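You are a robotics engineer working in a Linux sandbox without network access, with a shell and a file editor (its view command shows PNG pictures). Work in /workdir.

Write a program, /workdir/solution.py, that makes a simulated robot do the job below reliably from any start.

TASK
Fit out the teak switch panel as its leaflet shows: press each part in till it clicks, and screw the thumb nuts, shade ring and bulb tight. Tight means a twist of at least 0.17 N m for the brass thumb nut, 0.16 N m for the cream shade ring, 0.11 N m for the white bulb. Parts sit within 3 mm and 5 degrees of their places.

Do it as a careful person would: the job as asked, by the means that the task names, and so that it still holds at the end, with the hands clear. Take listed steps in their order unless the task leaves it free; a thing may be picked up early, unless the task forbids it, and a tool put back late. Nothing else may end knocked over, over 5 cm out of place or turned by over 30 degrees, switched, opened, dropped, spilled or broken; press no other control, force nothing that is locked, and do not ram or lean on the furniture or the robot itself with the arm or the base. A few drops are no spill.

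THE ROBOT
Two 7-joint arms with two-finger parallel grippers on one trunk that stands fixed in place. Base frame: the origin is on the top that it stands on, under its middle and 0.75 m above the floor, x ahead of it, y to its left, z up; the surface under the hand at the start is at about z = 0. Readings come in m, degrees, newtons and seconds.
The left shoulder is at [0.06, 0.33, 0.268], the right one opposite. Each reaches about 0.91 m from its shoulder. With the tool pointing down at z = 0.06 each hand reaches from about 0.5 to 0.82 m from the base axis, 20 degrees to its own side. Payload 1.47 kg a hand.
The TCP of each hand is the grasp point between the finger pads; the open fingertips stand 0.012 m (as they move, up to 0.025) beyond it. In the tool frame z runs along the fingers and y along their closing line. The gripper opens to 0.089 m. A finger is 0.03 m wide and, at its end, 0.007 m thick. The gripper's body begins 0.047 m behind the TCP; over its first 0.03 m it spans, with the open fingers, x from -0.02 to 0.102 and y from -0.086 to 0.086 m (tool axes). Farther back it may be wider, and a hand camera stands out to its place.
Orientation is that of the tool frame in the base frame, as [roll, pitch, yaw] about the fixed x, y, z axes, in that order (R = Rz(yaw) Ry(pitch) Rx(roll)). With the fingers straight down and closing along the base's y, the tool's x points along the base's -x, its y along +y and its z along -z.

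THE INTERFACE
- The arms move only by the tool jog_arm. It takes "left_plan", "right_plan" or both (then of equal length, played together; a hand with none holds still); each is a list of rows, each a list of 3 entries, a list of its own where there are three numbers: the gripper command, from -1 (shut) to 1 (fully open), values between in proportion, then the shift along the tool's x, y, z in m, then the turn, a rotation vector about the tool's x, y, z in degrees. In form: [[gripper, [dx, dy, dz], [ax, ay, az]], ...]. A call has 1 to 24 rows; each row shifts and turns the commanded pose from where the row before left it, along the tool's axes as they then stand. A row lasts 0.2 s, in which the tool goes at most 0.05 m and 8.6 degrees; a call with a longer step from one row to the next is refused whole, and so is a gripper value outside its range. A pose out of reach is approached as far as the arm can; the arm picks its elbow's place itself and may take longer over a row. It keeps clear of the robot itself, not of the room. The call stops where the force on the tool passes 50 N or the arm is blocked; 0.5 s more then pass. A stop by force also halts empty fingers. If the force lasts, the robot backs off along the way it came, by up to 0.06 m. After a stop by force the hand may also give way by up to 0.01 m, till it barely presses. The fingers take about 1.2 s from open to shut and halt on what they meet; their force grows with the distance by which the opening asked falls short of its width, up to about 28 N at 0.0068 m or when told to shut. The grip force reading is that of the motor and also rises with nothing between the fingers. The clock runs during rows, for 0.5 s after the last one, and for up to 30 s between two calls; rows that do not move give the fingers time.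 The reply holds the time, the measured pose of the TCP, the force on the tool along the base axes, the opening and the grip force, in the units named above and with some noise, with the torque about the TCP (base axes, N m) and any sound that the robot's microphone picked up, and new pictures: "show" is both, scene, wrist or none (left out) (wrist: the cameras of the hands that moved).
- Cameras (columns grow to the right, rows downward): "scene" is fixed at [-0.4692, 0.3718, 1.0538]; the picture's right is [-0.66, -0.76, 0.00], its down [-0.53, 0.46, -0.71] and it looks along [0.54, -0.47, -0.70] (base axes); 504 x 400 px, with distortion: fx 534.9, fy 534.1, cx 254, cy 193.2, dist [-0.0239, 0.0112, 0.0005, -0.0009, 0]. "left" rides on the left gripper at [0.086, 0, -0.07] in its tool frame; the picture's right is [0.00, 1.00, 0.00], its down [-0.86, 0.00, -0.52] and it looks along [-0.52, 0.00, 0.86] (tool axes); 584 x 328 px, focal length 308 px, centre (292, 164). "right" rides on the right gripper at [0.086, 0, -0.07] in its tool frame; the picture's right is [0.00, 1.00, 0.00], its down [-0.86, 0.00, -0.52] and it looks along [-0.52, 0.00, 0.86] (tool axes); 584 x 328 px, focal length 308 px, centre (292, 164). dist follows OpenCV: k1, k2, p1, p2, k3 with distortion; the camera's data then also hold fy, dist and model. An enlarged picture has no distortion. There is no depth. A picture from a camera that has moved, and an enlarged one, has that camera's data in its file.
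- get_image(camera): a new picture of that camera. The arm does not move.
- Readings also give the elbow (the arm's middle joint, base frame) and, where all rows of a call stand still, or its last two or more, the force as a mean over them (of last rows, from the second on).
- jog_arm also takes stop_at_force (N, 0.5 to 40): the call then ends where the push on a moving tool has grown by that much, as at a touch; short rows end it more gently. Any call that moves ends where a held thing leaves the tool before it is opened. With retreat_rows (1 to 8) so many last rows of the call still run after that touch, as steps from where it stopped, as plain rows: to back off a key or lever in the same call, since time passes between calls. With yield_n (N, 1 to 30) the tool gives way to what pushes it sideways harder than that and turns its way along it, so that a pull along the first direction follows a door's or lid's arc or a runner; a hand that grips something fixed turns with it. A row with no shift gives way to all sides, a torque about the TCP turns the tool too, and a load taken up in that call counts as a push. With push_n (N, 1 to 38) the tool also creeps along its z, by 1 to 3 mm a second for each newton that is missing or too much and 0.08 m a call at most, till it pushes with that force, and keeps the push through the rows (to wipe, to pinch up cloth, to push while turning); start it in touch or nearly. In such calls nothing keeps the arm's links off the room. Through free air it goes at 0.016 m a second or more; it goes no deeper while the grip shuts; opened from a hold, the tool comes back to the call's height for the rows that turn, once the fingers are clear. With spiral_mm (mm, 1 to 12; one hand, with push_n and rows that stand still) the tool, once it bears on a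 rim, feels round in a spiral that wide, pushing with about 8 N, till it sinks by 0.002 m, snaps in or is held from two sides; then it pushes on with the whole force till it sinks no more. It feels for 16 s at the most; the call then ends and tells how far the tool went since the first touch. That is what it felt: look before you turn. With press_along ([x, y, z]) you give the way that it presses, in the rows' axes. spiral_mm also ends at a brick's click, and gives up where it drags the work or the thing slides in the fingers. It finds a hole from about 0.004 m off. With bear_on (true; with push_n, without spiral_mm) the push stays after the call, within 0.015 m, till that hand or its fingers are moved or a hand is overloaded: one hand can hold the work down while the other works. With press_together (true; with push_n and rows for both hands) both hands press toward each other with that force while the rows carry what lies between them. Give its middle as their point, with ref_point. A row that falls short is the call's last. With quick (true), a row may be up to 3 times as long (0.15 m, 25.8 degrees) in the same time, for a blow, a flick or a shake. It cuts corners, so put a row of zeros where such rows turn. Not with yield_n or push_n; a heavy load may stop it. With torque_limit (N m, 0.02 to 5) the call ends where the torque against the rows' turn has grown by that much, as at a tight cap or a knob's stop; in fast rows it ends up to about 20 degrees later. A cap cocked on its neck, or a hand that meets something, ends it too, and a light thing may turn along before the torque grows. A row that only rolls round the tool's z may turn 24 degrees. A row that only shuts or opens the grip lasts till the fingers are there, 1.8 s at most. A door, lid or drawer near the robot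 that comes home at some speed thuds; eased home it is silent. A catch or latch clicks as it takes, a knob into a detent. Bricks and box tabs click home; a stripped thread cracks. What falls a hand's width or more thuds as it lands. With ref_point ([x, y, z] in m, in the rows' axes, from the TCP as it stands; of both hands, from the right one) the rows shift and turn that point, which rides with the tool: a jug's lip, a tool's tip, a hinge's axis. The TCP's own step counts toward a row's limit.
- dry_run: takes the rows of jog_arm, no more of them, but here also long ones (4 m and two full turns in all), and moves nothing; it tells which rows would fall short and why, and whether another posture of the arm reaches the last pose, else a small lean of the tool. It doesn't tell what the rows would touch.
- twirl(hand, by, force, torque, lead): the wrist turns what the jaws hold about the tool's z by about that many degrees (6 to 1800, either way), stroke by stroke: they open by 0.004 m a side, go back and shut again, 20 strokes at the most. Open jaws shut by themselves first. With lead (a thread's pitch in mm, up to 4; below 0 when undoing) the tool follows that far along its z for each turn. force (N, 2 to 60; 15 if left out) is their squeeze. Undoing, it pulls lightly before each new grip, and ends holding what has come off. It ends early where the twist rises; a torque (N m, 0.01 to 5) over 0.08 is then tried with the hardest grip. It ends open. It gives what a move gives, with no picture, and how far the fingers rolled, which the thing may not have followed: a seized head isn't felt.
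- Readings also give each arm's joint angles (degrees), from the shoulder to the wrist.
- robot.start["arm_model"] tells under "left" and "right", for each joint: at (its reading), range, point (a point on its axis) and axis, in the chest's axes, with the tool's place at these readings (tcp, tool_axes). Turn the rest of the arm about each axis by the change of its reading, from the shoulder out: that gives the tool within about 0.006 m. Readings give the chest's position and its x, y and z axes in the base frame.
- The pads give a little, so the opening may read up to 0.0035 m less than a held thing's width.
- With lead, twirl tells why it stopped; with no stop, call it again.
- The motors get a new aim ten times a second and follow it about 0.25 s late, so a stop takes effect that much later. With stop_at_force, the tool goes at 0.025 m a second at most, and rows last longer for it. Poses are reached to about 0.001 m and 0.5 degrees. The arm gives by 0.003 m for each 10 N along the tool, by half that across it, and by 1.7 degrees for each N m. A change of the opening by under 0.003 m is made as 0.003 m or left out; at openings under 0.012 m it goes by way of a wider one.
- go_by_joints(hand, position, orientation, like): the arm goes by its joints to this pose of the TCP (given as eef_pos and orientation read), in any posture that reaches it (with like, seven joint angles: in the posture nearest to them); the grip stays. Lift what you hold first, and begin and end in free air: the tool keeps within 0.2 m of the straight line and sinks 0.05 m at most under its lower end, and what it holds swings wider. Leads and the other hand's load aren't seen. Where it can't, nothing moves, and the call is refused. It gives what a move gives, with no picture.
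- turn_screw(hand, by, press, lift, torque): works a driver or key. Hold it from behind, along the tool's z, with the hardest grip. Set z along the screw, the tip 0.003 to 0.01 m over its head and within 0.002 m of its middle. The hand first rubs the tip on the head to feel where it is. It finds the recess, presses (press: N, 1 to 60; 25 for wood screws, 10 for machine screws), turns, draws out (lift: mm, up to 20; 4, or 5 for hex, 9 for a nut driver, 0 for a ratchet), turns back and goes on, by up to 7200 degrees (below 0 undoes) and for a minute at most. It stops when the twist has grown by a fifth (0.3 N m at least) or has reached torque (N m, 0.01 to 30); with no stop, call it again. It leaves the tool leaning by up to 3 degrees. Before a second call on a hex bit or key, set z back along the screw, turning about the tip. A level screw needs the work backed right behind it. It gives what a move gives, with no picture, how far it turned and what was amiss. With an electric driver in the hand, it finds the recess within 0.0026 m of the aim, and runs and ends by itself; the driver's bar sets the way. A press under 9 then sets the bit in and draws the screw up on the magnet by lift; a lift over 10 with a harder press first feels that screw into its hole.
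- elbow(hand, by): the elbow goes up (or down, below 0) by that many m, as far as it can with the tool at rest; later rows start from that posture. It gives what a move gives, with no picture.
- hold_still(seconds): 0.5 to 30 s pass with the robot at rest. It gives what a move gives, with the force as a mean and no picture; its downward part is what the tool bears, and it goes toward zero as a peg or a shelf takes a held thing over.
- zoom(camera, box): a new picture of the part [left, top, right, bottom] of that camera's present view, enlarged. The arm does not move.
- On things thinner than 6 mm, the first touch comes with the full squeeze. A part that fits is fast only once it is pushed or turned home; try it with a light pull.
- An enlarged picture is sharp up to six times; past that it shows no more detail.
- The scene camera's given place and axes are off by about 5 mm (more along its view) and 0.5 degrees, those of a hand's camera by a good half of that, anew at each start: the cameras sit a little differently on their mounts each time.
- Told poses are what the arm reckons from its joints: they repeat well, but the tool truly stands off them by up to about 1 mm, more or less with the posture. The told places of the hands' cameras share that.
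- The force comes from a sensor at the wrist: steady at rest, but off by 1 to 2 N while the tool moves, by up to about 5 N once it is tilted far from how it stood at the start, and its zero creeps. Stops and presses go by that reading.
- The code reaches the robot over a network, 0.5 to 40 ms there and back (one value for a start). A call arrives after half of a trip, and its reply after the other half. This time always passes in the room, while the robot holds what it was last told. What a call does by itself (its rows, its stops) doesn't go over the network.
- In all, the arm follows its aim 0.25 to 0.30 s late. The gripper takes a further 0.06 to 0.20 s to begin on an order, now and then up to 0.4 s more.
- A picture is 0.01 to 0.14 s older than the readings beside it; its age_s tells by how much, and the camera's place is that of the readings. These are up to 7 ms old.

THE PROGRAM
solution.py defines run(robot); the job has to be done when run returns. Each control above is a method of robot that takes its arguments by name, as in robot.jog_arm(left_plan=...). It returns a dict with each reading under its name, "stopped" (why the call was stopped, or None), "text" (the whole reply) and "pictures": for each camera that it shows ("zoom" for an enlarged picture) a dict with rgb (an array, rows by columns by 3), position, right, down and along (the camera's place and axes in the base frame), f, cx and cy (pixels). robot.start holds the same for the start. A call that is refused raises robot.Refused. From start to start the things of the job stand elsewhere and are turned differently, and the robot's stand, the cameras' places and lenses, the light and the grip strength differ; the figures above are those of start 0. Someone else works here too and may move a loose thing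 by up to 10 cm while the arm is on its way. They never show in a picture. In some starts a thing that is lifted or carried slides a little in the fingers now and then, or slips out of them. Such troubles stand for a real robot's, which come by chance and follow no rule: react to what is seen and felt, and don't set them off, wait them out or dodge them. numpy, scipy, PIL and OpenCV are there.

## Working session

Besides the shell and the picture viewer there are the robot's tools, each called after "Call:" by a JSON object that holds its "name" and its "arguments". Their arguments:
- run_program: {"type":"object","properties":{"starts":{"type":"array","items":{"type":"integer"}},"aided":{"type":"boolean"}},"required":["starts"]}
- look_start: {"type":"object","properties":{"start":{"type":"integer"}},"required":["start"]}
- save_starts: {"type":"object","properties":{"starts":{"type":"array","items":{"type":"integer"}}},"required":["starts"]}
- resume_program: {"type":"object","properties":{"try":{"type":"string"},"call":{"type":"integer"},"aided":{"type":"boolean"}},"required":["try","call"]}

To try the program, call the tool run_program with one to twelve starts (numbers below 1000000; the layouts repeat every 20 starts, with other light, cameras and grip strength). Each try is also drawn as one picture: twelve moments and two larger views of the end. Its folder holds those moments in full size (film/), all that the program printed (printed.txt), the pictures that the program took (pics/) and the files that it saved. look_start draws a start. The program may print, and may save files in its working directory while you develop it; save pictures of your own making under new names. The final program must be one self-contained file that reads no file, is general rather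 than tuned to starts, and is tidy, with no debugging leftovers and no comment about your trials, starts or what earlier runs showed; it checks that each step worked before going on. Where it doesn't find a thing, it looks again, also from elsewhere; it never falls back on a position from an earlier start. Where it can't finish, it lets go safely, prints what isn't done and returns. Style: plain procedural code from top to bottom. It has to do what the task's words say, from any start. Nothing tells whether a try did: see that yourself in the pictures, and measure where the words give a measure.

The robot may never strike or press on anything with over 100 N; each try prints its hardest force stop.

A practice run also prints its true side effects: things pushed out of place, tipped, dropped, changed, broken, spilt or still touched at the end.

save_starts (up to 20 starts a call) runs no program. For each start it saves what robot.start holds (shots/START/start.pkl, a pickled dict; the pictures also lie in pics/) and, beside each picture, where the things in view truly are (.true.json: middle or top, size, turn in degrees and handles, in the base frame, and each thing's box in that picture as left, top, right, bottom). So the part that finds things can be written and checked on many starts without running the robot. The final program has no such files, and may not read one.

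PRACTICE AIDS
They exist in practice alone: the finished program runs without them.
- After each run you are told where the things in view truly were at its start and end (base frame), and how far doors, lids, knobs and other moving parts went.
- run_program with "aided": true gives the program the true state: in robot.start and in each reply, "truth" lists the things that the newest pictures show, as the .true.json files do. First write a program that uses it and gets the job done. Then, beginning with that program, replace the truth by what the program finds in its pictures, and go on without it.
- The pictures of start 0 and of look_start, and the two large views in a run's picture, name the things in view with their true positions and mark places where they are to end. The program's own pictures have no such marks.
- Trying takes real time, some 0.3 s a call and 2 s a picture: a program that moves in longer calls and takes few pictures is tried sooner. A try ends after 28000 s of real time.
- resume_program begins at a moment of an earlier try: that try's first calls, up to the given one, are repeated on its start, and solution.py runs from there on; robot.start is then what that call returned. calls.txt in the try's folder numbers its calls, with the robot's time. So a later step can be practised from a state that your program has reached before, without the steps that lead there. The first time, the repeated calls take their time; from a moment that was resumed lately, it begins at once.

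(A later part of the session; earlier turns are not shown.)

View /workdir/runs/044_start143/film.png

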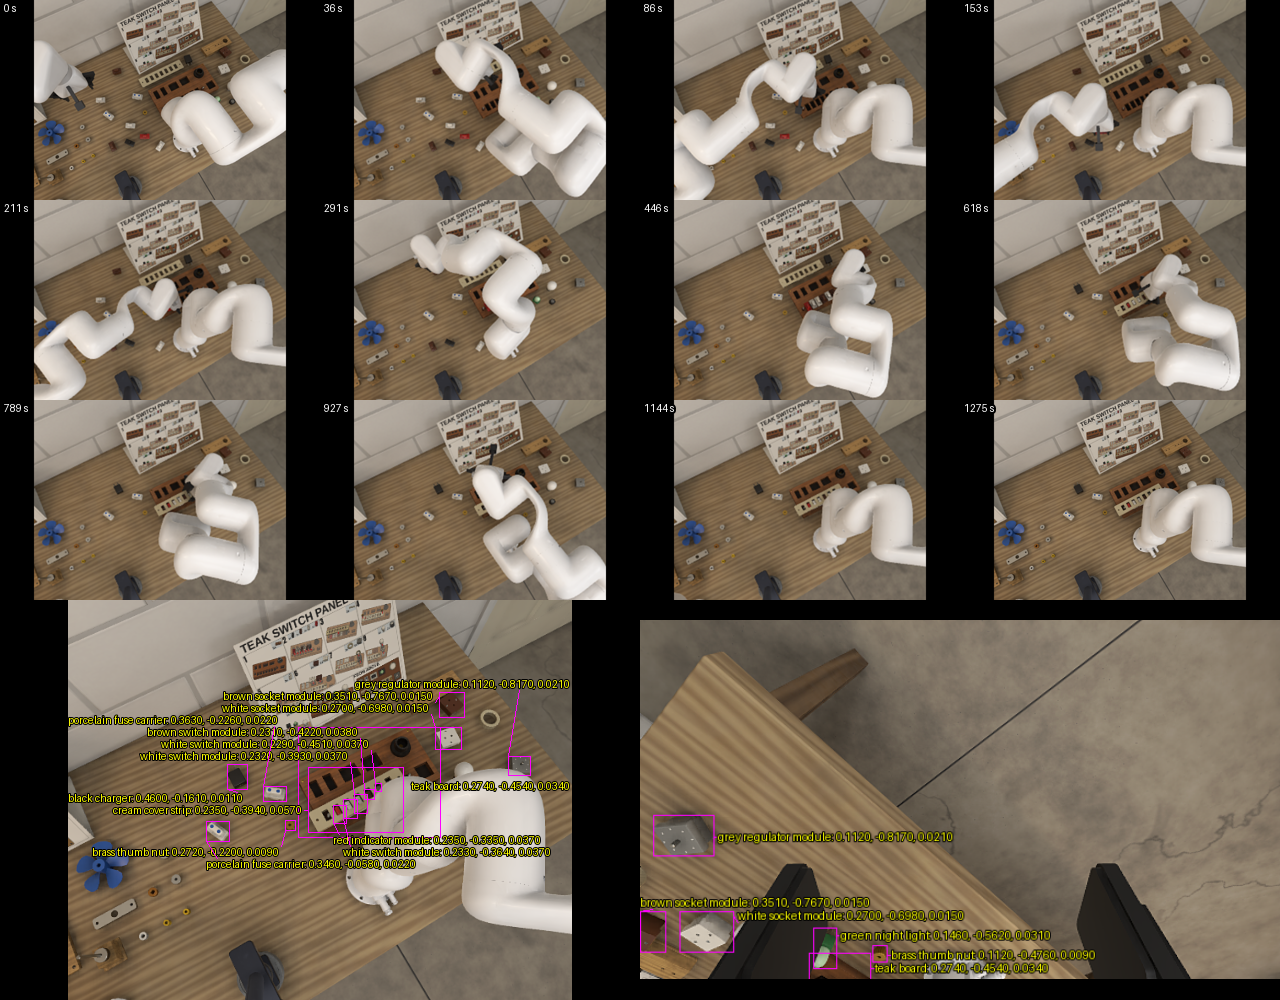

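```bash
cd /workdir; ls; ls runs | tail -14; wc -l dev/{g1,r0,k1,p0,c0,v0,d0,l0,j0,x5}.py
```

```text
__pycache__
dev
dev_ctx10
dev_ctx5
dev_ctx6
dev_ctx7
dev_ctx8
dev_ctx9
pics
runs
shots
solution.py
start0
tmp
043_start137
043_start139
044_start120
044_start141
044_start142
044_start143
044_start146
044_start148
044_start149
044_start151
044_start152
044_start153
044_start156
044_start158
   123 dev/g1.py
   141 dev/r0.py
    71 dev/k1.py
   160 dev/p0.py
   544 dev/c0.py
   184 dev/v0.py
   302 dev/d0.py
   235 dev/l0.py
   661 dev/j0.py
    24 dev/x5.py
  2445 total
```

```bash
cd /workdir; grep -n -E "SETBACK|=====|DRAG|AWAY|SLIDE|stop|PRESSED|SEEN" runs/044_start156/log.txt | cut -c1-220 | head -90
```

```text
7:KEYS ['stopped', 'text', '1.00 times; it has an f, cx and cy of its own', 'truth', 'pictures']
234:===== ('red module', (-117, -45, 15)) 105 50
264:  t177 jog r 36.6 -227.0 48.8 | -180.0 21.9 137.3 F 0.0 0.4 -0.2 T -0.04 -0.01 -0.01 g 0.0312 0.2 q 144 -49 -40 181 -38 70 6 {'stop_at_force': 5}  
281:  t199 jog r 470.6 216.2 48.8 | -180.0 22.0 -59.9 F -0.5 0.1 0.6 T -0.08 -0.01 -0.02 g 0.0239 27.0 q 46 50 2 77 26 50 91 {'stop_at_force': 3} STOP 
303:  t219 jog r 458.6 233.9 42.5 | 180.0 0.0 30.7 F -0.3 0.2 0.3 T -0.04 -0.04 -0.01 g 0.0619 0.1 q 54 58 2 60 -2 62 25 {'stop_at_force': 5}  
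326:  t236 jog r 229.0 -141.0 68.3 | 179.9 1.7 91.5 F 0.3 0.7 -2.5 T 0.01 0.02 -0.02 g 0.046 26.8 q 49 -24 -0 170 -2 35 -40 {'stop_at_force': 7.0} STOP 
330:PRESSED [-0.024 -0.726 -0.608] 1
339:SEEN red module [(0.4, 0.78), (0.5, 0.78), (4.2, 0.35), (10.4, 0.3)]
340:===== ('white module', (-88, -45, 15)) 245 59
357:  t260 jog r 293.5 -20.0 46.9 | -180.0 12.1 -14.5 F 0.1 0.2 0.0 T -0.04 0.02 -0.02 g 0.0619 0.1 q 27 8 21 141 13 37 52 {'stop_at_force': 5}  
374:  t274 jog r 230.1 -172.5 67.9 | -179.8 11.5 91.9 F 0.1 0.4 -0.3 T -0.03 -0.05 -0.01 g 0.046 26.3 q 49 -23 -0 168 -11 44 -35 {'stop_at_force': 7.0} STOP 
378:PRESSED [-0.07   0.644  0.519] 1
387:SEEN white module [(0.4, 0.82), (0.5, 0.82), (4.1, 0.4), (11.5, 0.38)]
388:===== ('white module', (-59, -45, 15)) 283 62
407:  t300 jog r 436.8 115.7 46.7 | -179.9 11.9 102.8 F 0.2 0.3 0.1 T -0.04 0.03 -0.01 g 0.0619 0.1 q 53 40 0 90 -11 58 -44 {'stop_at_force': 5}  
424:  t314 jog r 230.7 -201.2 72.4 | -179.9 11.9 91.4 F 0.1 0.7 -2.1 T -0.03 -0.01 -0.01 g 0.046 25.9 q 43 -30 2 172 -11 47 -39 {'stop_at_force': 7.0} STOP 
428:PRESSED [0.209 0.768 0.787] 1
437:SEEN white module [(0.5, 0.84), (0.6, 0.85), (6.7, 0.43), (11.2, 0.41)]
438:===== ('brown module', (-30, -45, 15)) 323 66
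463:  t352 jog l 364.5 88.5 43.3 | 179.8 0.0 -95.9 F -0.1 0.5 -0.2 T -0.10 -0.04 0.03 g 0.0619 0.1 q 37 6 2 146 -0 29 -58 {'stop_at_force': 5}  
480:  t366 jog l 230.6 -227.9 71.0 | 179.8 -0.8 -88.3 F 0.2 -0.6 -2.9 T -0.13 -0.03 0.03 g 0.046 26.4 q 69 32 4 101 -2 47 -14 {'stop_at_force': 7.0} STOP 
484:PRESSED [ 0.133 -0.968  1.288] 1
493:SEEN brown module [(0.7, 0.66), (1.0, 0.66), (4.9, 0.36), (12.0, 0.39)]
494:===== ('white module', (-1, -45, 15)) 374 70
510:  t390 jog l 57.9 152.2 46.5 | 179.9 -12.0 140.9 F 0.0 0.1 0.1 T -0.03 -0.01 0.04 g 0.0619 0.1 q 79 -33 6 179 17 44 -148 {'stop_at_force': 5}  
529:  t407 jog l 231.2 -259.1 73.1 | -179.9 -10.1 -88.7 F -0.1 -0.2 -3.1 T -0.13 -0.05 0.02 g 0.046 26.7 q 72 32 2 103 3 36 -18 {'stop_at_force': 7.0} STOP 
533:PRESSED [ 0.141 -0.723  1.028] 1
542:SEEN white module [(0.6, 0.78), (0.8, 0.78), (1.0, 0.78), (11.2, 0.47)]
543:===== ('brown module', (28, -45, 15)) 416 74
563:  t437 jog l 124.6 225.3 46.9 | -179.7 22.1 -50.0 F 0.0 0.2 0.2 T -0.04 -0.01 0.03 g 0.0619 0.0 q 52 -32 5 178 5 56 2 {'stop_at_force': 5}  
580:  t453 jog l 231.9 -284.6 71.9 | 180.0 23.7 91.9 F -0.3 -0.5 -3.4 T -0.07 -0.03 0.04 g 0.046 26.8 q 79 32 -4 109 25 18 145 {'stop_at_force': 7.0} STOP 
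584:PRESSED [ 0.115 -0.084 -0.829] 1
593:SEEN brown module [(0.6, 0.68), (2.7, 0.49), (4.5, 0.4), (11.5, 0.32)]
594:===== ('bell module', (57, -45, 15)) 461 78
610:  t474 jog l 422.5 24.6 46.7 | 180.0 -12.0 67.6 F -0.2 0.0 0.1 T -0.03 -0.04 0.02 g 0.0619 0.1 q 39 20 5 123 -19 43 126 {'stop_at_force': 5}  
627:  t488 jog l 232.9 -316.5 75.9 | 179.6 -12.1 -88.7 F -0.7 0.8 -0.4 T -0.07 -0.09 0.02 g 0.046 26.1 q 75 40 -2 88 7 40 -19 {'stop_at_force': 7.0} STOP 
631:PRESSED [ 0.252  1.003 -1.138] 1
640:SEEN bell module [(-1.3, 0.69), (-0.8, 0.68), (5.1, 0.42), (11.1, 0.62)]
641:===== ('cover strip', (-30, -45, 46)) 498 81
656:  t511 jog l 423.6 -197.0 24.9 | 179.9 0.2 -92.6 F -0.4 0.3 -0.4 T -0.04 -0.07 0.02 g 0.0647 0.1 q 52 47 5 82 -4 51 -35 {'stop_at_force': 5}  
673:  t525 jog l 230.1 -229.5 71.2 | 179.9 0.1 -88.5 F -1.0 1.7 3.4 T 0.07 -0.10 0.04 g 0.0541 25.8 q 70 32 4 99 -3 49 -14 {'stop_at_force': 6.0}  
685:===== ('thumb nut', (-143, -45, 56)) 532 84
715:  t574 jog r 604.3 27.2 36.9 | -179.6 -49.9 -60.5 F 0.6 0.1 -0.3 T -0.04 0.02 -0.04 g 0.0351 0.1 q 51 65 -5 57 -43 81 125 {'stop_at_force': 5}  
725:  t584 jog r 354.5 115.4 36.8 | -179.8 -50.3 -60.2 F 0.8 0.0 0.1 T 0.00 0.02 -0.04 g 0.0237 26.8 q 79 54 -11 76 -28 87 141 {'stop_at_force': 3} STOP 
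743:  t600 jog r 359.8 106.9 33.9 | -179.9 0.3 60.4 F 0.3 0.5 -0.1 T -0.08 0.04 -0.02 g 0.0403 0.2 q 50 28 6 114 -4 38 -2 {'stop_at_force': 5}  
766:  t616 jog r 228.1 -117.6 96.3 | -179.8 -2.8 91.6 F 0.3 0.6 0.7 T -0.07 0.01 -0.01 g 0.0237 27.1 q 53 -29 -3 168 1 39 -42 {'stop_at_force': 4.0} STOP 
817:  t888 twi r 228.4 -115.9 91.0 | 179.9 -0.1 56.0 F 0.4 0.1 0.1 T -0.02 0.05 -0.02 g 0.0343 0.0 q 38 -27 16 166 11 40 -12 {'by': 90, 'force': 15, 'torque': 0.24, 'lead': 1.0} STOP ['fingers rolled: 21.0', 'strokes: 2'
824:SEEN thumb nut [(-0.8, 0.75), (-0.6, 0.74), (6.4, 0.31), (9.4, 0.38)]
825:===== ('thumb nut', (83, -45, 56)) 892 94
849:  t919 jog l 270.7 204.0 33.8 | 179.9 -0.1 -30.3 F -0.3 0.6 0.0 T -0.12 -0.04 0.03 g 0.0393 0.0 q 29 -18 2 174 2 24 -1 {'stop_at_force': 5}  
866:  t934 jog l 234.9 -342.8 99.9 | -179.9 -0.5 -28.2 F -1.1 0.7 -0.8 T -0.08 0.04 0.03 g 0.0221 26.5 q 74 55 3 55 -4 70 49 {'stop_at_force': 4.0} STOP 
917:  t1206 twi l 234.2 -342.6 89.9 | -179.9 0.0 -49.0 F -0.7 0.6 0.4 T -0.12 -0.09 0.01 g 0.0343 0.1 q 70 56 10 56 -9 69 30 {'by': 90, 'force': 15, 'torque': 0.24, 'lead': 1.0} STOP ['fingers rolled: 11.0', 'strokes: 2'
924:SEEN thumb nut [(-0.4, 0.91), (-0.3, 0.9), (3.8, 0.38), (11.3, 0.45)]
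925:===== ('fuse carrier', (-135, 38, 15)) 1209 99
934:  t1215 jog l 238.9 -322.0 195.7 | -176.6 4.0 -41.6 F 3.6 1.1 -1.2 T -0.08 0.17 0.15 g 0.0884 0.1 q 73 63 9 24 -9 98 35  STOP ['the right upper arm leant on something, up to 52 N', 'hardest press of base, trunk or ar
952:  t1234 jog l 159.8 13.0 57.0 | -179.9 -0.2 -8.0 F -0.1 0.8 0.1 T -0.15 -0.01 0.02 g 0.0312 0.1 q 72 -6 0 157 -0 29 65 {'stop_at_force': 5}  ['hardest press of base, trunk or arm so far: 51 N']
954:  t1236 jog l 159.3 13.5 106.6 | -179.9 -0.2 -8.0 F -0.2 0.1 0.2 T -0.03 -0.03 0.02 g 0.0 17.2 q 72 -15 1 155 0 40 65  STOP ['hardest press of base, trunk or arm so far: 51 N', 'stopped in row 3 (left hand): the held
955:SETBACK fuse carrier the fuse carrier didn't come up
974:SETBACK fuse carrier the fuse carrier isn't as it was
993:  t1276 jog l 237.3 72.3 56.4 | -179.9 0.1 -54.2 F 0.2 0.1 0.1 T -0.04 0.04 0.03 g 0.032 0.0 q 50 -10 6 160 2 29 0 {'stop_at_force': 5}  ['hardest press of base, trunk or arm so far: 51 N']
1010:  t1290 jog l 310.8 -122.2 87.0 | 179.9 -0.8 2.2 F -0.9 1.1 -0.5 T -0.07 0.00 0.00 g 0.0156 26.9 q 59 19 2 117 -2 43 65 {'stop_at_force': 7.0} STOP ['hardest press of base, trunk or arm so far: 51 N']
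1014:PRESSED [-0.104  0.164  0.71 ] 1
1023:SEEN fuse carrier [(0.5, 0.86), (0.6, 0.86), (0.8, 0.86), (10.6, 0.39)]
1024:===== ('fuse carrier', (-95, 38, 15)) 1299 112
1041:SETBACK fuse carrier the fuse carrier isn't as it was
1058:SETBACK fuse carrier the fuse carrier isn't as it was
1070:  t1359 jog l 175.7 -28.1 30.2 | -179.9 10.1 -119.8 F 0.7 0.5 0.2 T -0.11 0.11 0.04 g 0.0 22.0 q 69 10 6 142 -14 36 -34 {'stop_at_force': 4}  ['hardest press of base, trunk or arm so far: 51 N']
1071:DRAG fuse carrier left [0.03  0.052 0.   ] 10 False
1072:  t1362 jog l 205.3 23.7 30.0 | -179.9 10.1 -119.8 F 0.3 0.3 0.4 T -0.08 0.04 0.03 g 0.0 22.0 q 65 4 3 150 -15 33 -39 {'stop_at_force': 6}  ['hardest press of base, trunk or arm so far: 51 N']
1091:  t1381 jog l 247.1 24.6 55.7 | -179.9 40.1 -44.7 F 0.3 -0.4 0.1 T 0.04 -0.01 0.03 g 0.0447 0.0 q 53 26 2 114 6 79 7 {'stop_at_force': 5}  ['hardest press of base, trunk or arm so far: 51 N']
1101:  t1394 jog l 386.9 106.8 49.9 | 179.9 -49.6 -150.0 F -0.2 0.5 0.2 T 0.01 -0.03 0.07 g 0.0281 26.9 q 10 30 7 115 31 76 -153 {'stop_at_force': 3} STOP ['hardest press of base, trunk or arm so far: 51 N']
1119:  t1411 jog l 357.2 92.1 57.2 | -179.9 -0.3 27.0 F 0.1 0.1 -0.1 T -0.04 0.02 0.02 g 0.0317 0.1 q 35 2 4 147 -1 31 66 {'stop_at_force': 5}  ['hardest press of base, trunk or arm so far: 51 N']
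1136:  t1424 jog l 311.5 -162.0 86.5 | -179.8 -0.8 1.5 F 0.5 0.6 -0.1 T 0.00 0.07 0.00 g 0.0156 26.8 q 58 25 6 108 -5 47 68 {'stop_at_force': 7.0} STOP ['hardest press of base, trunk or arm so far: 51 N']
1140:PRESSED [0.101 0.553 1.53 ] 1
1149:SEEN fuse carrier [(0.6, 0.86), (0.9, 0.86), (1.0, 0.87), (9.1, 0.42)]
1150:===== ('white socket', (-38, 38, 15.5)) 1433 138
1172:  t1456 jog l 130.0 -218.2 45.3 | -179.7 11.8 77.4 F 0.2 0.5 -0.1 T -0.08 0.02 0.02 g 0.0689 0.1 q 87 26 -5 120 15 25 147 {'stop_at_force': 5}  ['hardest press of base, trunk or arm so far: 51 N']
1189:  t1471 jog l 317.0 -218.5 64.5 | -180.0 12.1 2.1 F 0.5 0.1 0.6 T 0.00 0.06 0.03 g 0.052 27.4 q 63 41 -2 86 14 60 56 {'stop_at_force': 7.0} STOP ['hardest press of base, trunk or arm so far: 51 N']
1193:PRESSED [ 1.027 -0.282  0.481] 1
1202:SEEN white socket [(-0.1, 0.93), (0.1, 0.94), (5.4, 0.37), (11.6, 0.32)]
1203:===== ('brown socket', (26, 38, 15.5)) 1480 143
1227:  t1506 jog r 479.4 -517.0 48.3 | -180.0 -0.1 -138.5 F -0.1 0.0 -0.2 T 0.01 -0.02 -0.03 g 0.0567 0.0 q -18 16 -6 131 3 34 113 {'stop_at_force': 5}  ['hardest press of base, trunk or arm so far: 51 N']
1244:  t1523 jog r 316.1 -283.5 65.0 | 179.9 -0.8 91.6 F -0.4 -0.1 0.8 T -0.03 0.00 -0.03 g 0.046 26.2 q 13 -23 -3 170 -1 32 -81 {'stop_at_force': 7.0} STOP ['hardest press of base, trunk or arm so far: 51 N']
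1248:PRESSED [ 0.153  0.242 -0.021] 1
1257:SEEN brown socket [(-0.8, 0.57), (-0.7, 0.57), (5.7, 0.17), (10.9, 0.25)]
1258:===== ('shade ring', (112, 38, 44.2)) 1532 147
1277:  t1549 jog r 199.7 -499.3 25.3 | -180.0 0.1 -59.1 F 0.1 0.2 -0.1 T -0.01 -0.01 -0.03 g 0.0699 0.0 q -50 -21 -1 179 -1 22 9 {'stop_at_force': 5}  ['hardest press of base, trunk or arm so far: 51 N']
1294:  t1563 jog r 318.0 -369.4 73.4 | -180.0 0.4 31.6 F 0.2 0.8 0.3 T 0.05 0.06 -0.01 g 0.0504 24.2 q -6 -25 -3 169 -3 35 -38 {'stop_at_force': 4.0} STOP ['hardest press of base, trunk or arm so far: 51 N']
1311:  t1657 twi r 317.9 -368.9 69.2 | -179.9 0.1 -53.7 F 0.0 0.1 -0.4 T 0.00 0.00 -0.03 g 0.0741 0.0 q -15 -24 8 170 6 34 41 {'by': 90, 'force': 15, 'torque': 0.23, 'lead': 2.0} STOP ['hardest press of base, trunk or ar
1318:SEEN shade ring [(0.3, 0.92), (0.4, 0.92), (0.5, 0.91), (9.9, 0.37)]
```

```bash
cd /workdir; sed -n 917,956p runs/044_start156/log.txt | cut -c1-420; grep -n "ram\|leant\|hardest" runs/044_start156/*.txt | grep -v log.txt | head -5 | cut -c1-400; ls runs/044_start156
```

```text
  t1206 twi l 234.2 -342.6 89.9 | -179.9 0.0 -49.0 F -0.7 0.6 0.4 T -0.12 -0.09 0.01 g 0.0343 0.1 q 70 56 10 56 -9 69 30 {'by': 90, 'force': 15, 'torque': 0.24, 'lead': 1.0} STOP ['fingers rolled: 11.0', 'strokes: 2', 'stopped: the twist at the wrist rose to the torque asked for']
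SCREWED [ 0.675 -0.664 -0.658] the twist at the wrist rose to the torque asked for 0.9999999999999996
  t1207 jog l 234.2 -342.6 89.8 | -179.9 0.0 -49.0 F -0.6 0.4 0.3 T -0.08 -0.08 0.02 g 0.0317 0.0 q 70 56 10 56 -9 69 30   
  t1208 jog l 234.2 -342.3 149.9 | -179.9 -0.1 -49.0 F -0.3 0.5 0.3 T -0.09 -0.06 0.03 g 0.0317 0.1 q 71 54 10 49 -9 77 30   
  t1209 jog l 234.4 -342.1 149.7 | -179.9 0.0 -49.0 F -0.4 0.5 0.0 T -0.10 -0.06 0.02 g 0.0317 0.0 q 71 54 10 49 -9 77 30   
SHOT 72
BOARD [0.34 0.44] 0.0 0.79 [0.8, 0.58, 0.76, 0.78, 0.73, 0.79, 0.79]
SEEN thumb nut [(-0.4, 0.91), (-0.3, 0.9), (3.8, 0.38), (11.3, 0.45)]
===== ('fuse carrier', (-135, 38, 15)) 1209 99
   dry 1 left hand would fall short: row 1 (row 1: the arm would meet the other arm; short by 0.014 m and 0.0 degrees; no clear posture reaches the last pose from here; it does with the tool turned by [-30.0, 2.0, 0.0] degrees about the base axes)
   dry 1 left hand would fall short: row 1 (row 1: the arm would meet the other arm; short by 0.014 m and 0.0 degrees; no clear posture reaches the last pose from here; it does with the tool turned by [-30.0, 2.0, 0.0] degrees about the base axes)
   dry 1 left hand would fall short: row 1 (row 1: the arm is stretched; short by 0.04 m and 0.0 degrees; no clear posture reaches the last pose from here; it does with the tool turned by [-30.0, 2.0, 0.0] degrees about the base axes)
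   dry 1 left hand would fall short: row 1 (row 1: the arm is stretched; short by 0.017 m and 0.0 degrees; no clear posture reaches the last pose from here; it does with the tool turned by [-11.0, -10.0, 0.0] degrees about the base axes)
   dry 1 left hand would fall short: row 1 (row 1: the arm would meet the other arm; short by 0.021 m and 0.0 degrees; no clear posture reaches the last pose from here; it does with the tool turned by [-15.0, 1.0, 0.0] degrees about the base axes)
  t1212 jog l 242.9 -336.9 189.4 | -178.9 0.8 -47.6 F 10.4 -0.2 -7.5 T 0.37 0.19 0.66 g 0.0863 0.0 q 72 57 10 38 -9 87 30   ['left hand out of reach, approached as far as the arm can: row 2 (row 2: the arm would meet the other arm; short by 0.014 m and 0.0 degrees)', 'the right upper arm leant on something, up to 13 N']
SETTLE 0.0229 1.9
  t1213 jog l 242.7 -336.6 189.3 | -178.9 0.9 -47.5 F 10.4 -0.6 -7.4 T 0.38 0.19 0.69 g 0.0863 0.0 q 72 57 10 38 -8 87 30   ['the right upper arm leant on something, up to 12 N']
  t1215 jog l 238.9 -322.0 195.7 | -176.6 4.0 -41.6 F 3.6 1.1 -1.2 T -0.08 0.17 0.15 g 0.0884 0.1 q 73 63 9 24 -9 98 35  STOP ['the right upper arm leant on something, up to 52 N', 'hardest press of base, trunk or arm so far: 51 N', 'stopped in row 4 (left hand): the force on the tool passed its limit at 57 N (the readings are from after the stop) (hand on the other arm); the commanded pose is now the measured one']
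  t1218 go_ l 266.0 85.0 360.0 | -179.9 -0.2 -74.4 F -0.3 0.3 0.1 T -0.06 -0.04 0.01 g 0.0889 0.0 q 50 -30 0 123 0 87 -24   ['the right upper arm leant on something, up to 9 N', 'hardest press of base, trunk or arm so far: 51 N']
  t1220 go_ l 173.8 43.4 209.7 | 179.8 -31.0 -119.8 F -0.7 0.4 -0.2 T -0.04 -0.08 0.08 g 0.0889 0.0 q 59 -43 -8 162 30 52 -84   ['hardest press of base, trunk or arm so far: 51 N']
  t1221 jog l 173.8 44.3 136.0 | 180.0 -31.0 -120.1 F -0.6 0.1 -0.2 T -0.01 -0.07 0.06 g 0.0889 0.1 q 65 -34 -11 169 38 37 -95   ['hardest press of base, trunk or arm so far: 51 N']
  t1222 jog l 173.9 44.2 136.2 | -179.9 -31.0 -120.1 F -0.6 0.0 -0.2 T 0.00 -0.07 0.07 g 0.0889 0.1 q 65 -34 -11 169 38 37 -95   ['hardest press of base, trunk or arm so far: 51 N']
SHOT 73
SPOT [0.16  0.012 0.015] ('fuse carrier', 0.92)
LOOK fuse carrier [0.159 0.013 0.022] [('fuse carrier', 0.92, 1.0, [0.0, 1.0, 0.0], [])]
  t1224 jog l 173.9 44.2 136.1 | -179.9 -31.0 -120.1 F -0.7 0.1 -0.1 T 0.00 -0.09 0.08 g 0.0312 0.1 q 65 -34 -11 169 38 37 -95   ['hardest press of base, trunk or arm so far: 51 N']
REHEARSED left 2.0 True
  t1225 jog l 174.2 44.1 150.6 | -179.9 -31.0 -120.1 F 0.0 0.6 -0.1 T -0.07 -0.01 0.04 g 0.0312 0.0 q 63 -36 -10 168 36 40 -92   ['hardest press of base, trunk or arm so far: 51 N']
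  t1229 go_ l 159.0 13.0 150.0 | -180.0 0.2 -8.0 F -0.2 0.5 0.0 T -0.08 -0.03 0.02 g 0.0312 0.0 q 74 -21 -1 151 -0 50 65   ['hardest press of base, trunk or arm so far: 51 N']
  t1230 jog l 158.6 13.6 132.1 | -180.0 0.2 -8.0 F -0.1 0.2 0.3 T -0.05 -0.01 0.01 g 0.0312 0.0 q 73 -19 -1 153 0 46 65   ['hardest press of base, trunk or arm so far: 51 N']
PLAN fuse carrier left seat True c2.0 w16 o32 s0/0 a0 [0.159 0.013 0.022] [ 0.31  -0.121  0.015]
  t1231 jog l 158.7 13.6 132.2 | -180.0 0.2 -8.0 F 0.0 0.2 0.3 T -0.04 0.01 0.02 g 0.0312 0.2 q 73 -19 -1 153 0 46 65   ['hardest press of base, trunk or arm so far: 51 N']
SHOT 74
HOVER fuse carrier sure 0.83 share 0.83 [0.376 0.04  0.   ] 0.0
  t1232 jog l 159.6 13.7 89.1 | -179.8 -0.2 -8.0 F 0.0 0.8 -0.1 T -0.14 0.02 0.04 g 0.0312 0.2 q 73 -12 0 156 -0 36 65   ['hardest press of base, trunk or arm so far: 51 N']
  t1234 jog l 159.8 13.0 57.0 | -179.9 -0.2 -8.0 F -0.1 0.8 0.1 T -0.15 -0.01 0.02 g 0.0312 0.1 q 72 -6 0 157 -0 29 65 {'stop_at_force': 5}  ['hardest press of base, trunk or arm so far: 51 N']
  t1235 jog l 159.8 13.0 57.0 | -179.9 -0.2 -8.0 F -0.1 1.2 0.4 T -0.15 0.01 0.02 g 0.0156 27.3 q 72 -6 0 157 -0 29 65   ['hardest press of base, trunk or arm so far: 51 N']
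  t1236 jog l 159.3 13.5 106.6 | -179.9 -0.2 -8.0 F -0.2 0.1 0.2 T -0.03 -0.03 0.02 g 0.0 17.2 q 72 -15 1 155 0 40 65  STOP ['hardest press of base, trunk or arm so far: 51 N', 'stopped in row 3 (left hand): the held thing left the tool; the commanded pose is now the measured one']
SETBACK fuse carrier the fuse carrier didn't come up
  t1238 jog l 159.3 13.4 106.5 | -179.9 -0.2 -8.0 F -0.1 -0.1 0.1 T 0.00 -0.02 0.02 g 0.0 20.3 q 72 -15 1 155 0 40 65   ['hardest press of base, trunk or arm so far: 51 N']
calls.txt
film
film.png
log.txt
pics
printed.txt
shots.pkl
solution.py
```

```bash
cd /workdir/dev; cat g1.py r0.py k1.py
```

```text
import functools
import heapq
import itertools

import cv2
import numpy as np
from scipy.spatial import ConvexHull
from scipy.spatial.transform import Rotation

MM = 0.001
UP = np.array([0.0, 0.0, 1.0])

# ---------------------------------------------------------------- poses


def turn(axis, degrees):
    """4x4 turn about the x, y or z axis."""
    pose = np.eye(4)
    i, j = {"x": (1, 2), "y": (2, 0), "z": (0, 1)}[axis]
    c, s = np.cos(np.radians(degrees)), np.sin(np.radians(degrees))
    pose[i, i], pose[i, j], pose[j, i], pose[j, j] = c, -s, s, c
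    return pose


def shift(x=0.0, y=0.0, z=0.0):
    pose = np.eye(4)
    pose[:3, 3] = x, y, z
    return pose


def step_pose(step):
    """Pose from three shifts (m) and a rotation vector (rad)."""
    pose = shift(*step[:3])
    pose[:3, :3] = cv2.Rodrigues(np.array(step[3:], float))[0]
    return pose


def pose_step(pose):
    return np.r_[pose[:3, 3], Rotation.from_matrix(pose[:3, :3]).as_rotvec()]


def inverse(pose):
    back = np.eye(4)
    back[:3, :3] = pose[:3, :3].T
    back[:3, 3] = -pose[:3, :3].T @ pose[:3, 3]
    return back


def carried(pose, points):
    return np.asarray(points) @ pose[:3, :3].T + pose[:3, 3]


def apart(a, b):
    """Distance (m) and angle (degrees) between two poses."""
    cosine = (np.sum(a[:3, :3] * b[:3, :3]) - 1) / 2
    return np.linalg.norm(a[:3, 3] - b[:3, 3]), np.degrees(np.arccos(np.clip(cosine, -1, 1)))


def heading(direction):
    return np.degrees(np.arctan2(direction[1], direction[0]))


# ---------------------------------------------------------------- shapes (given in mm)


def oblong(width, depth, z, radius=0.01, x=0.0, y=0.0):
    angles = np.radians([0, 45, 90] if radius > 0.5 else [45])
    points = []
    for quarter, (sx, sy) in enumerate([(1, 1), (-1, 1), (-1, -1), (1, -1)]):
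        for a in angles + quarter * np.pi / 2:
            points.append([x + sx * (width / 2 - radius) + radius * np.cos(a),
                           y + sy * (depth / 2 - radius) + radius * np.sin(a), z])
    return np.array(points) * MM


def circle(radius, z, x=0.0, y=0.0):
    a = np.linspace(0, 2 * np.pi, 24 if radius > 4.5 else 12, endpoint=False)
    return np.stack([x + radius * np.cos(a), y + radius * np.sin(a), z + 0 * a], 1) * MM


def block(width, depth, low, high, radius=2.0, bevels=(0.0, 0.0), taper=0.0):
    """Corner points of a block with rounded uprights and bevelled lower and upper rims."""
    levels = [(low, bevels[0]), (low + bevels[0], 0), (high - bevels[1], taper), (high, taper + bevels[1])]
    return np.vstack([oblong(width - 2 * less, depth - 2 * less, z, max(radius - less + taper, 0.6))
                      for z, less in levels])


def turned(profile, x=0.0, y=0.0):
    """Corner points of a round body from (radius, height) pairs."""
    return np.vstack([circle(radius, z, x, y) for radius, z in profile])


def convex_body(points):
    """Faces and edges of the hull of some points; each edge knows the normals on its two sides."""
    hull = ConvexHull(points)
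    normals = hull.equations[:, :3]
    edges = []
    for face, (corners, neighbours) in enumerate(zip(hull.simplices, hull.neighbors)):
        for k, other in enumerate(neighbours):
            if other > face and normals[face] @ normals[other] < 0.99999:
                edges.append([points[corners[k - 1]], points[corners[k - 2]], normals[face], normals[other]])
    return {"points": points[hull.vertices], "planes": np.unique(hull.equations.round(6), axis=0),
            "edges": np.array(edges)}


def make_shape(bodies, marks=()):
    """A shape of convex bodies; marks are closed outlines, anticlockwise as seen from outside."""
    bodies = [convex_body(points) for points in bodies]
    edges = [body["edges"] for body in bodies]
    for outline in marks:
        following = np.roll(outline, -1, 0)
        normal = np.cross(outline, following).sum(0)
        normal = np.tile(normal / np.linalg.norm(normal), (len(outline), 1))
        edges.append(np.stack([outline, following, normal, normal], 1))
    edges = np.vstack(edges)
    bend = np.sum(edges[:, 2] * edges[:, 3], 1)
    points = np.vstack([body["points"] for body in bodies])
    middle = (points.min(0) + points.max(0)) / 2
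    return {"bodies": bodies, "marks": marks, "edges": edges, "sharp": (bend < 0.4) | (bend > 0.99999),
            "points": points, "low": points.min(0), "high": points.max(0), "middle": middle, "radius": np.linalg.norm(points - middle, axis=1).max()}


def log(*a): pass  # DEVONLY
from g1 import *

# ---------------------------------------------------------------- moving the arms

HANDS = ("left", "right")
WIDEST = 0.0887
SHOULDER = {"left": np.array([0.06, 0.33, 0.268]), "right": np.array([0.06, -0.33, 0.268])}
state = {"aim": {}, "grip": {}, "told mount": {}, "mount": {}, "table tint": {}, "things": [], "held": None,
         "lost": set(), "busy": "right", "calibrated": [], "clicks": 0, "misses": 0}


class Setback(Exception):
    """Something didn't go as meant; the step is tried again from a fresh look."""


def tool_pose(hand):
    reading = state["reading"]
    pose = shift(*reading[hand + "_eef_pos"])
    pose[:3, :3] = Rotation.from_euler("xyz", reading[hand + "_orientation"], degrees=True).as_matrix()
    return pose


def joint_angles(hand):
    return np.array(state["reading"][hand + "_joint angles"])


def finger_gap(hand):
    return state["reading"][hand + "_finger_gap"]


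def tip_reach(gap):
    """How far the fingertips stand beyond the TCP at this opening."""
    return np.sqrt(0.055 ** 2 - (0.0355 - (WIDEST - gap) / 2) ** 2) - 0.030


def raised(pose, height):
    return shift(z=height) @ pose


def call(control, **arguments):
    """Runs a control that gives readings, and keeps them."""
    state["reading"] = getattr(state["robot"], control)(**arguments)
    state["clicks"] += any(line.startswith("heard") and ("snap" in line or "click" in line)
                           for line in state["reading"]["text"].splitlines())
    for hand in HANDS:
        distance, angle = apart(state["aim"][hand], tool_pose(hand))
        if distance > 0.002 or angle > 1.2:
            state["aim"][hand] = tool_pose(hand)
    trace(control, arguments)  # DEV
    return state["reading"]


def poses_between(start, poses, pace, swing):
    """Poses on the straight ways from pose to pose, at most pace (m) and swing (degrees) apart."""
    steps = []
    for goal in poses:
        step = pose_step(inverse(start) @ goal)
        count = int(np.ceil(max(1, np.linalg.norm(step[:3]) / pace, np.degrees(np.linalg.norm(step[3:])) / swing)))
        steps += [start @ step_pose(step * done / count) for done in range(1, count + 1)]
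        start = goal
    return steps


def rows_through(hand, poses, pace, swing):
    steps = [state["aim"][hand]] + poses_between(state["aim"][hand], poses, pace, swing)
    moves = [pose_step(inverse(start) @ goal) for start, goal in zip(steps, steps[1:])]
    return [[state["grip"][hand], move[:3].tolist(), np.degrees(move[3:]).tolist()] for move in moves]


def still_rows(hand, count):
    return [[state["grip"][hand], [0.0, 0.0, 0.0], [0.0, 0.0, 0.0]]] * count


def play(hand, poses, pace, rest, **options):
    """Sends the rows that lead through the poses; tells whether they all ran and left the tool near the last."""
    steps = poses_between(state["aim"][hand], poses, pace, 8.4)
    while steps:
        leg, steps = steps[:21], steps[21:]
        rows = rows_through(hand, leg, 0.049, 8.5) + still_rows(hand, 0 if steps else rest)
        state["aim"][hand] = leg[-1]
        stopped = call("jog_arm", **{hand + "_plan": rows}, **options)["stopped"]
        distance, angle = apart(leg[-1], tool_pose(hand))
        if stopped or distance > 0.025 or angle > 10:
            state["aim"][hand] = tool_pose(hand)
            return False
    return True


def jog(hand, poses, pace=0.045, rest=1, **options):
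    """Moves the tool through the poses and makes up for a small miss; tells whether it got to the last one."""
    if not play(hand, poses, pace, rest, **options):
        return False
    for again in (not options, not options, False):
        distance, angle = apart(poses[-1], tool_pose(hand))
        if not again or (distance < 0.002 and angle < 1.2):
            break
        log("SETTLE", round(distance, 4), round(angle, 1))  # DEV
        hold(hand, 1)
        state["aim"][hand] = tool_pose(hand)
        if not play(hand, poses[-1:], 0.01, 1):
            return False
    return distance < 0.003 and angle < 2


def hold(hand, count=2, **options):
    reply = call("jog_arm", **{hand + "_plan": still_rows(hand, count)}, **options)
    if options:
        state["aim"][hand] = tool_pose(hand)
    return reply


def push(hand, force, count=6, **options):
    """Presses straight down with this force; the tool gives way sideways, so that nothing is wedged or dragged."""
    hold(hand, count, push_n=force, press_along=(-tool_pose(hand)[2, :3]).tolist(), **(options or {"yield_n": 1}))


def grip_command(opening):
    return float(np.clip(2 * opening / WIDEST - 1, -1, 1))


def set_fingers(hand, opening):
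    state["grip"][hand] = grip_command(opening)
    return hold(hand, 1)


def rehearse(hand, poses):
    """What the robot says of taking the tool straight through these poses."""
    answer = state["robot"].dry_run(**{hand + "_plan": rows_through(hand, poses, 1.0, 170)})["text"]
    return answer


def in_reach(hand, poses):
    answer = rehearse(hand, poses)  # DEV
    if "fall short" in answer: log("   dry", len(poses), answer[:260])  # DEV
    return "fall short" not in answer  # DEV
    return "fall short" not in rehearse(hand, poses)


def attainable(hand, *poses):
    """Whether the arm has some posture, clear of the robot, for each of these poses."""
    return all("no clear posture" not in rehearse(hand, [pose]) for pose in poses)
from r0 import *

# ---------------------------------------------------------------- the arm's postures

JOINT_RANGE = np.array([[-172, 172], [-115, 116], [-172, 172], [5, 180.7], [-172, 172], [-5, 175], [-170, 170]])
UPPER_ARM = np.array([0.0525, 0.0, 0.293])
FOREARM = np.array([-0.0775, 0.0, 0.3425])
WRIST = np.array([-0.076, 0.0, 0.247])
FOLDED = 0.135  # from the shoulder to the wrist, with the elbow shut
JOINT_SENSE = {"left": np.array([-1, 1, -1, 1, -1, 1, -1]), "right": np.ones(7)}


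def turns(axis, degrees):
    return Rotation.from_euler(axis, np.reshape(degrees, (-1, 1)), degrees=True).as_matrix()


def posture_of(hand, joints):
    """Where the elbow and the wrist lie and how the tool stands at these joint angles."""
    angles = joints * JOINT_SENSE[hand]
    elbow = shift(*SHOULDER[hand]) @ turn("z", angles[0]) @ turn("y", angles[1]) @ turn("z", angles[2]) @ shift(*UPPER_ARM)
    wrist = elbow @ turn("y", angles[3]) @ shift(*FOREARM) @ turn("z", angles[4]) @ turn("y", angles[5])
    tool = wrist @ shift(*WRIST) @ turn("z", angles[6] + 180)
    return {"joints": joints, "tool": tool, "elbow": elbow[:3, 3], "wrist": wrist[:3, 3]}


def easiest_posture(hand, tool, like=None):
    """The elbow-up posture of least strain for a tool pose, near another posture if one is given; None out of reach."""
    shoulder = SHOULDER[hand]
    roll = np.arange(-168.0, 169, 3)
    wrist_axes = tool[:3, :3] @ turns("z", -roll - 180)
    line = tool[:3, 3] - wrist_axes @ WRIST - shoulder
    span = np.linalg.norm(line, axis=1)
    line /= span[:, None]
    upper, fore = np.linalg.norm(UPPER_ARM), np.linalg.norm(FOREARM)
    crook = np.arctan2(UPPER_ARM[0], UPPER_ARM[2]) - np.arctan2(FOREARM[0], FOREARM[2])
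    bend = np.arccos(np.clip((span ** 2 - upper ** 2 - fore ** 2) / (2 * upper * fore), -1, 1)) + crook
    inner = UPPER_ARM + turns("y", np.degrees(bend)) @ FOREARM
    lean = np.arctan2(inner[:, 0], inner[:, 2])
    along = np.sum(wrist_axes[:, :, 1] * line, 1)
    side = wrist_axes[:, :, 1] - along[:, None] * line
    size = np.linalg.norm(side, axis=1) + 1e-9
    side /= size[:, None]
    cosine = -along / size / np.tan(bend - lean)
    best = None
    for way in (1, -1):
        sine = way * np.sqrt(np.clip(1 - cosine ** 2, 0, 1))
        normal = side * np.clip(cosine, -1, 1)[:, None] + np.cross(line, side) * sine[:, None]
        arm = np.stack([normal, np.cross(line, normal), line], 2) @ turns("y", -np.degrees(lean))
        rest = (arm @ turns("y", np.degrees(bend))).transpose(0, 2, 1) @ wrist_axes
        flip = np.where(arm[:, 2, 0] < 0, 1, -1)
        joints = np.degrees([np.arctan2(flip * arm[:, 1, 2], flip * arm[:, 0, 2]),
                             flip * np.arccos(np.clip(arm[:, 2, 2], -1, 1)),
                             np.arctan2(flip * arm[:, 2, 1], -flip * arm[:, 2, 0]), bend,
                             np.arctan2(-rest[:, 0, 1], rest[:, 1, 1]), np.arctan2(-rest[:, 2, 0], rest[:, 2, 2]),
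                             np.radians(roll)]).T
        room = np.minimum(joints - JOINT_RANGE[:, 0], JOINT_RANGE[:, 1] - joints)
        strain = (joints[:, 2] / 50) ** 2 + (joints[:, 4] / 100) ** 2
        strain += np.sum(np.exp(-room / [9, 9, 9, 4, 9, 9, 20]), 1)
        strain += np.exp((span - upper - fore) / 0.015) * 2
        if like:
            strain += np.sum(((joints * JOINT_SENSE[hand] - like["joints"]) / 40) ** 2, 1)
        strain[(room.min(1) < 0) | (np.abs(cosine) > 1) | (span > upper + fore - 0.002)] = np.inf
        k = strain.argmin()
        if np.isfinite(strain[k]) and (best is None or strain[k] < best["strain"]):
            best = {"joints": joints[k] * JOINT_SENSE[hand], "strain": strain[k], "tool": tool, "slack": span.min() - FOLDED,
                    "elbow": shoulder + arm[k] @ UPPER_ARM, "wrist": shoulder + line[k] * span[k]}
    return best


def forearm(posture):
    return np.linspace(posture["wrist"], posture["elbow"], 5)
```

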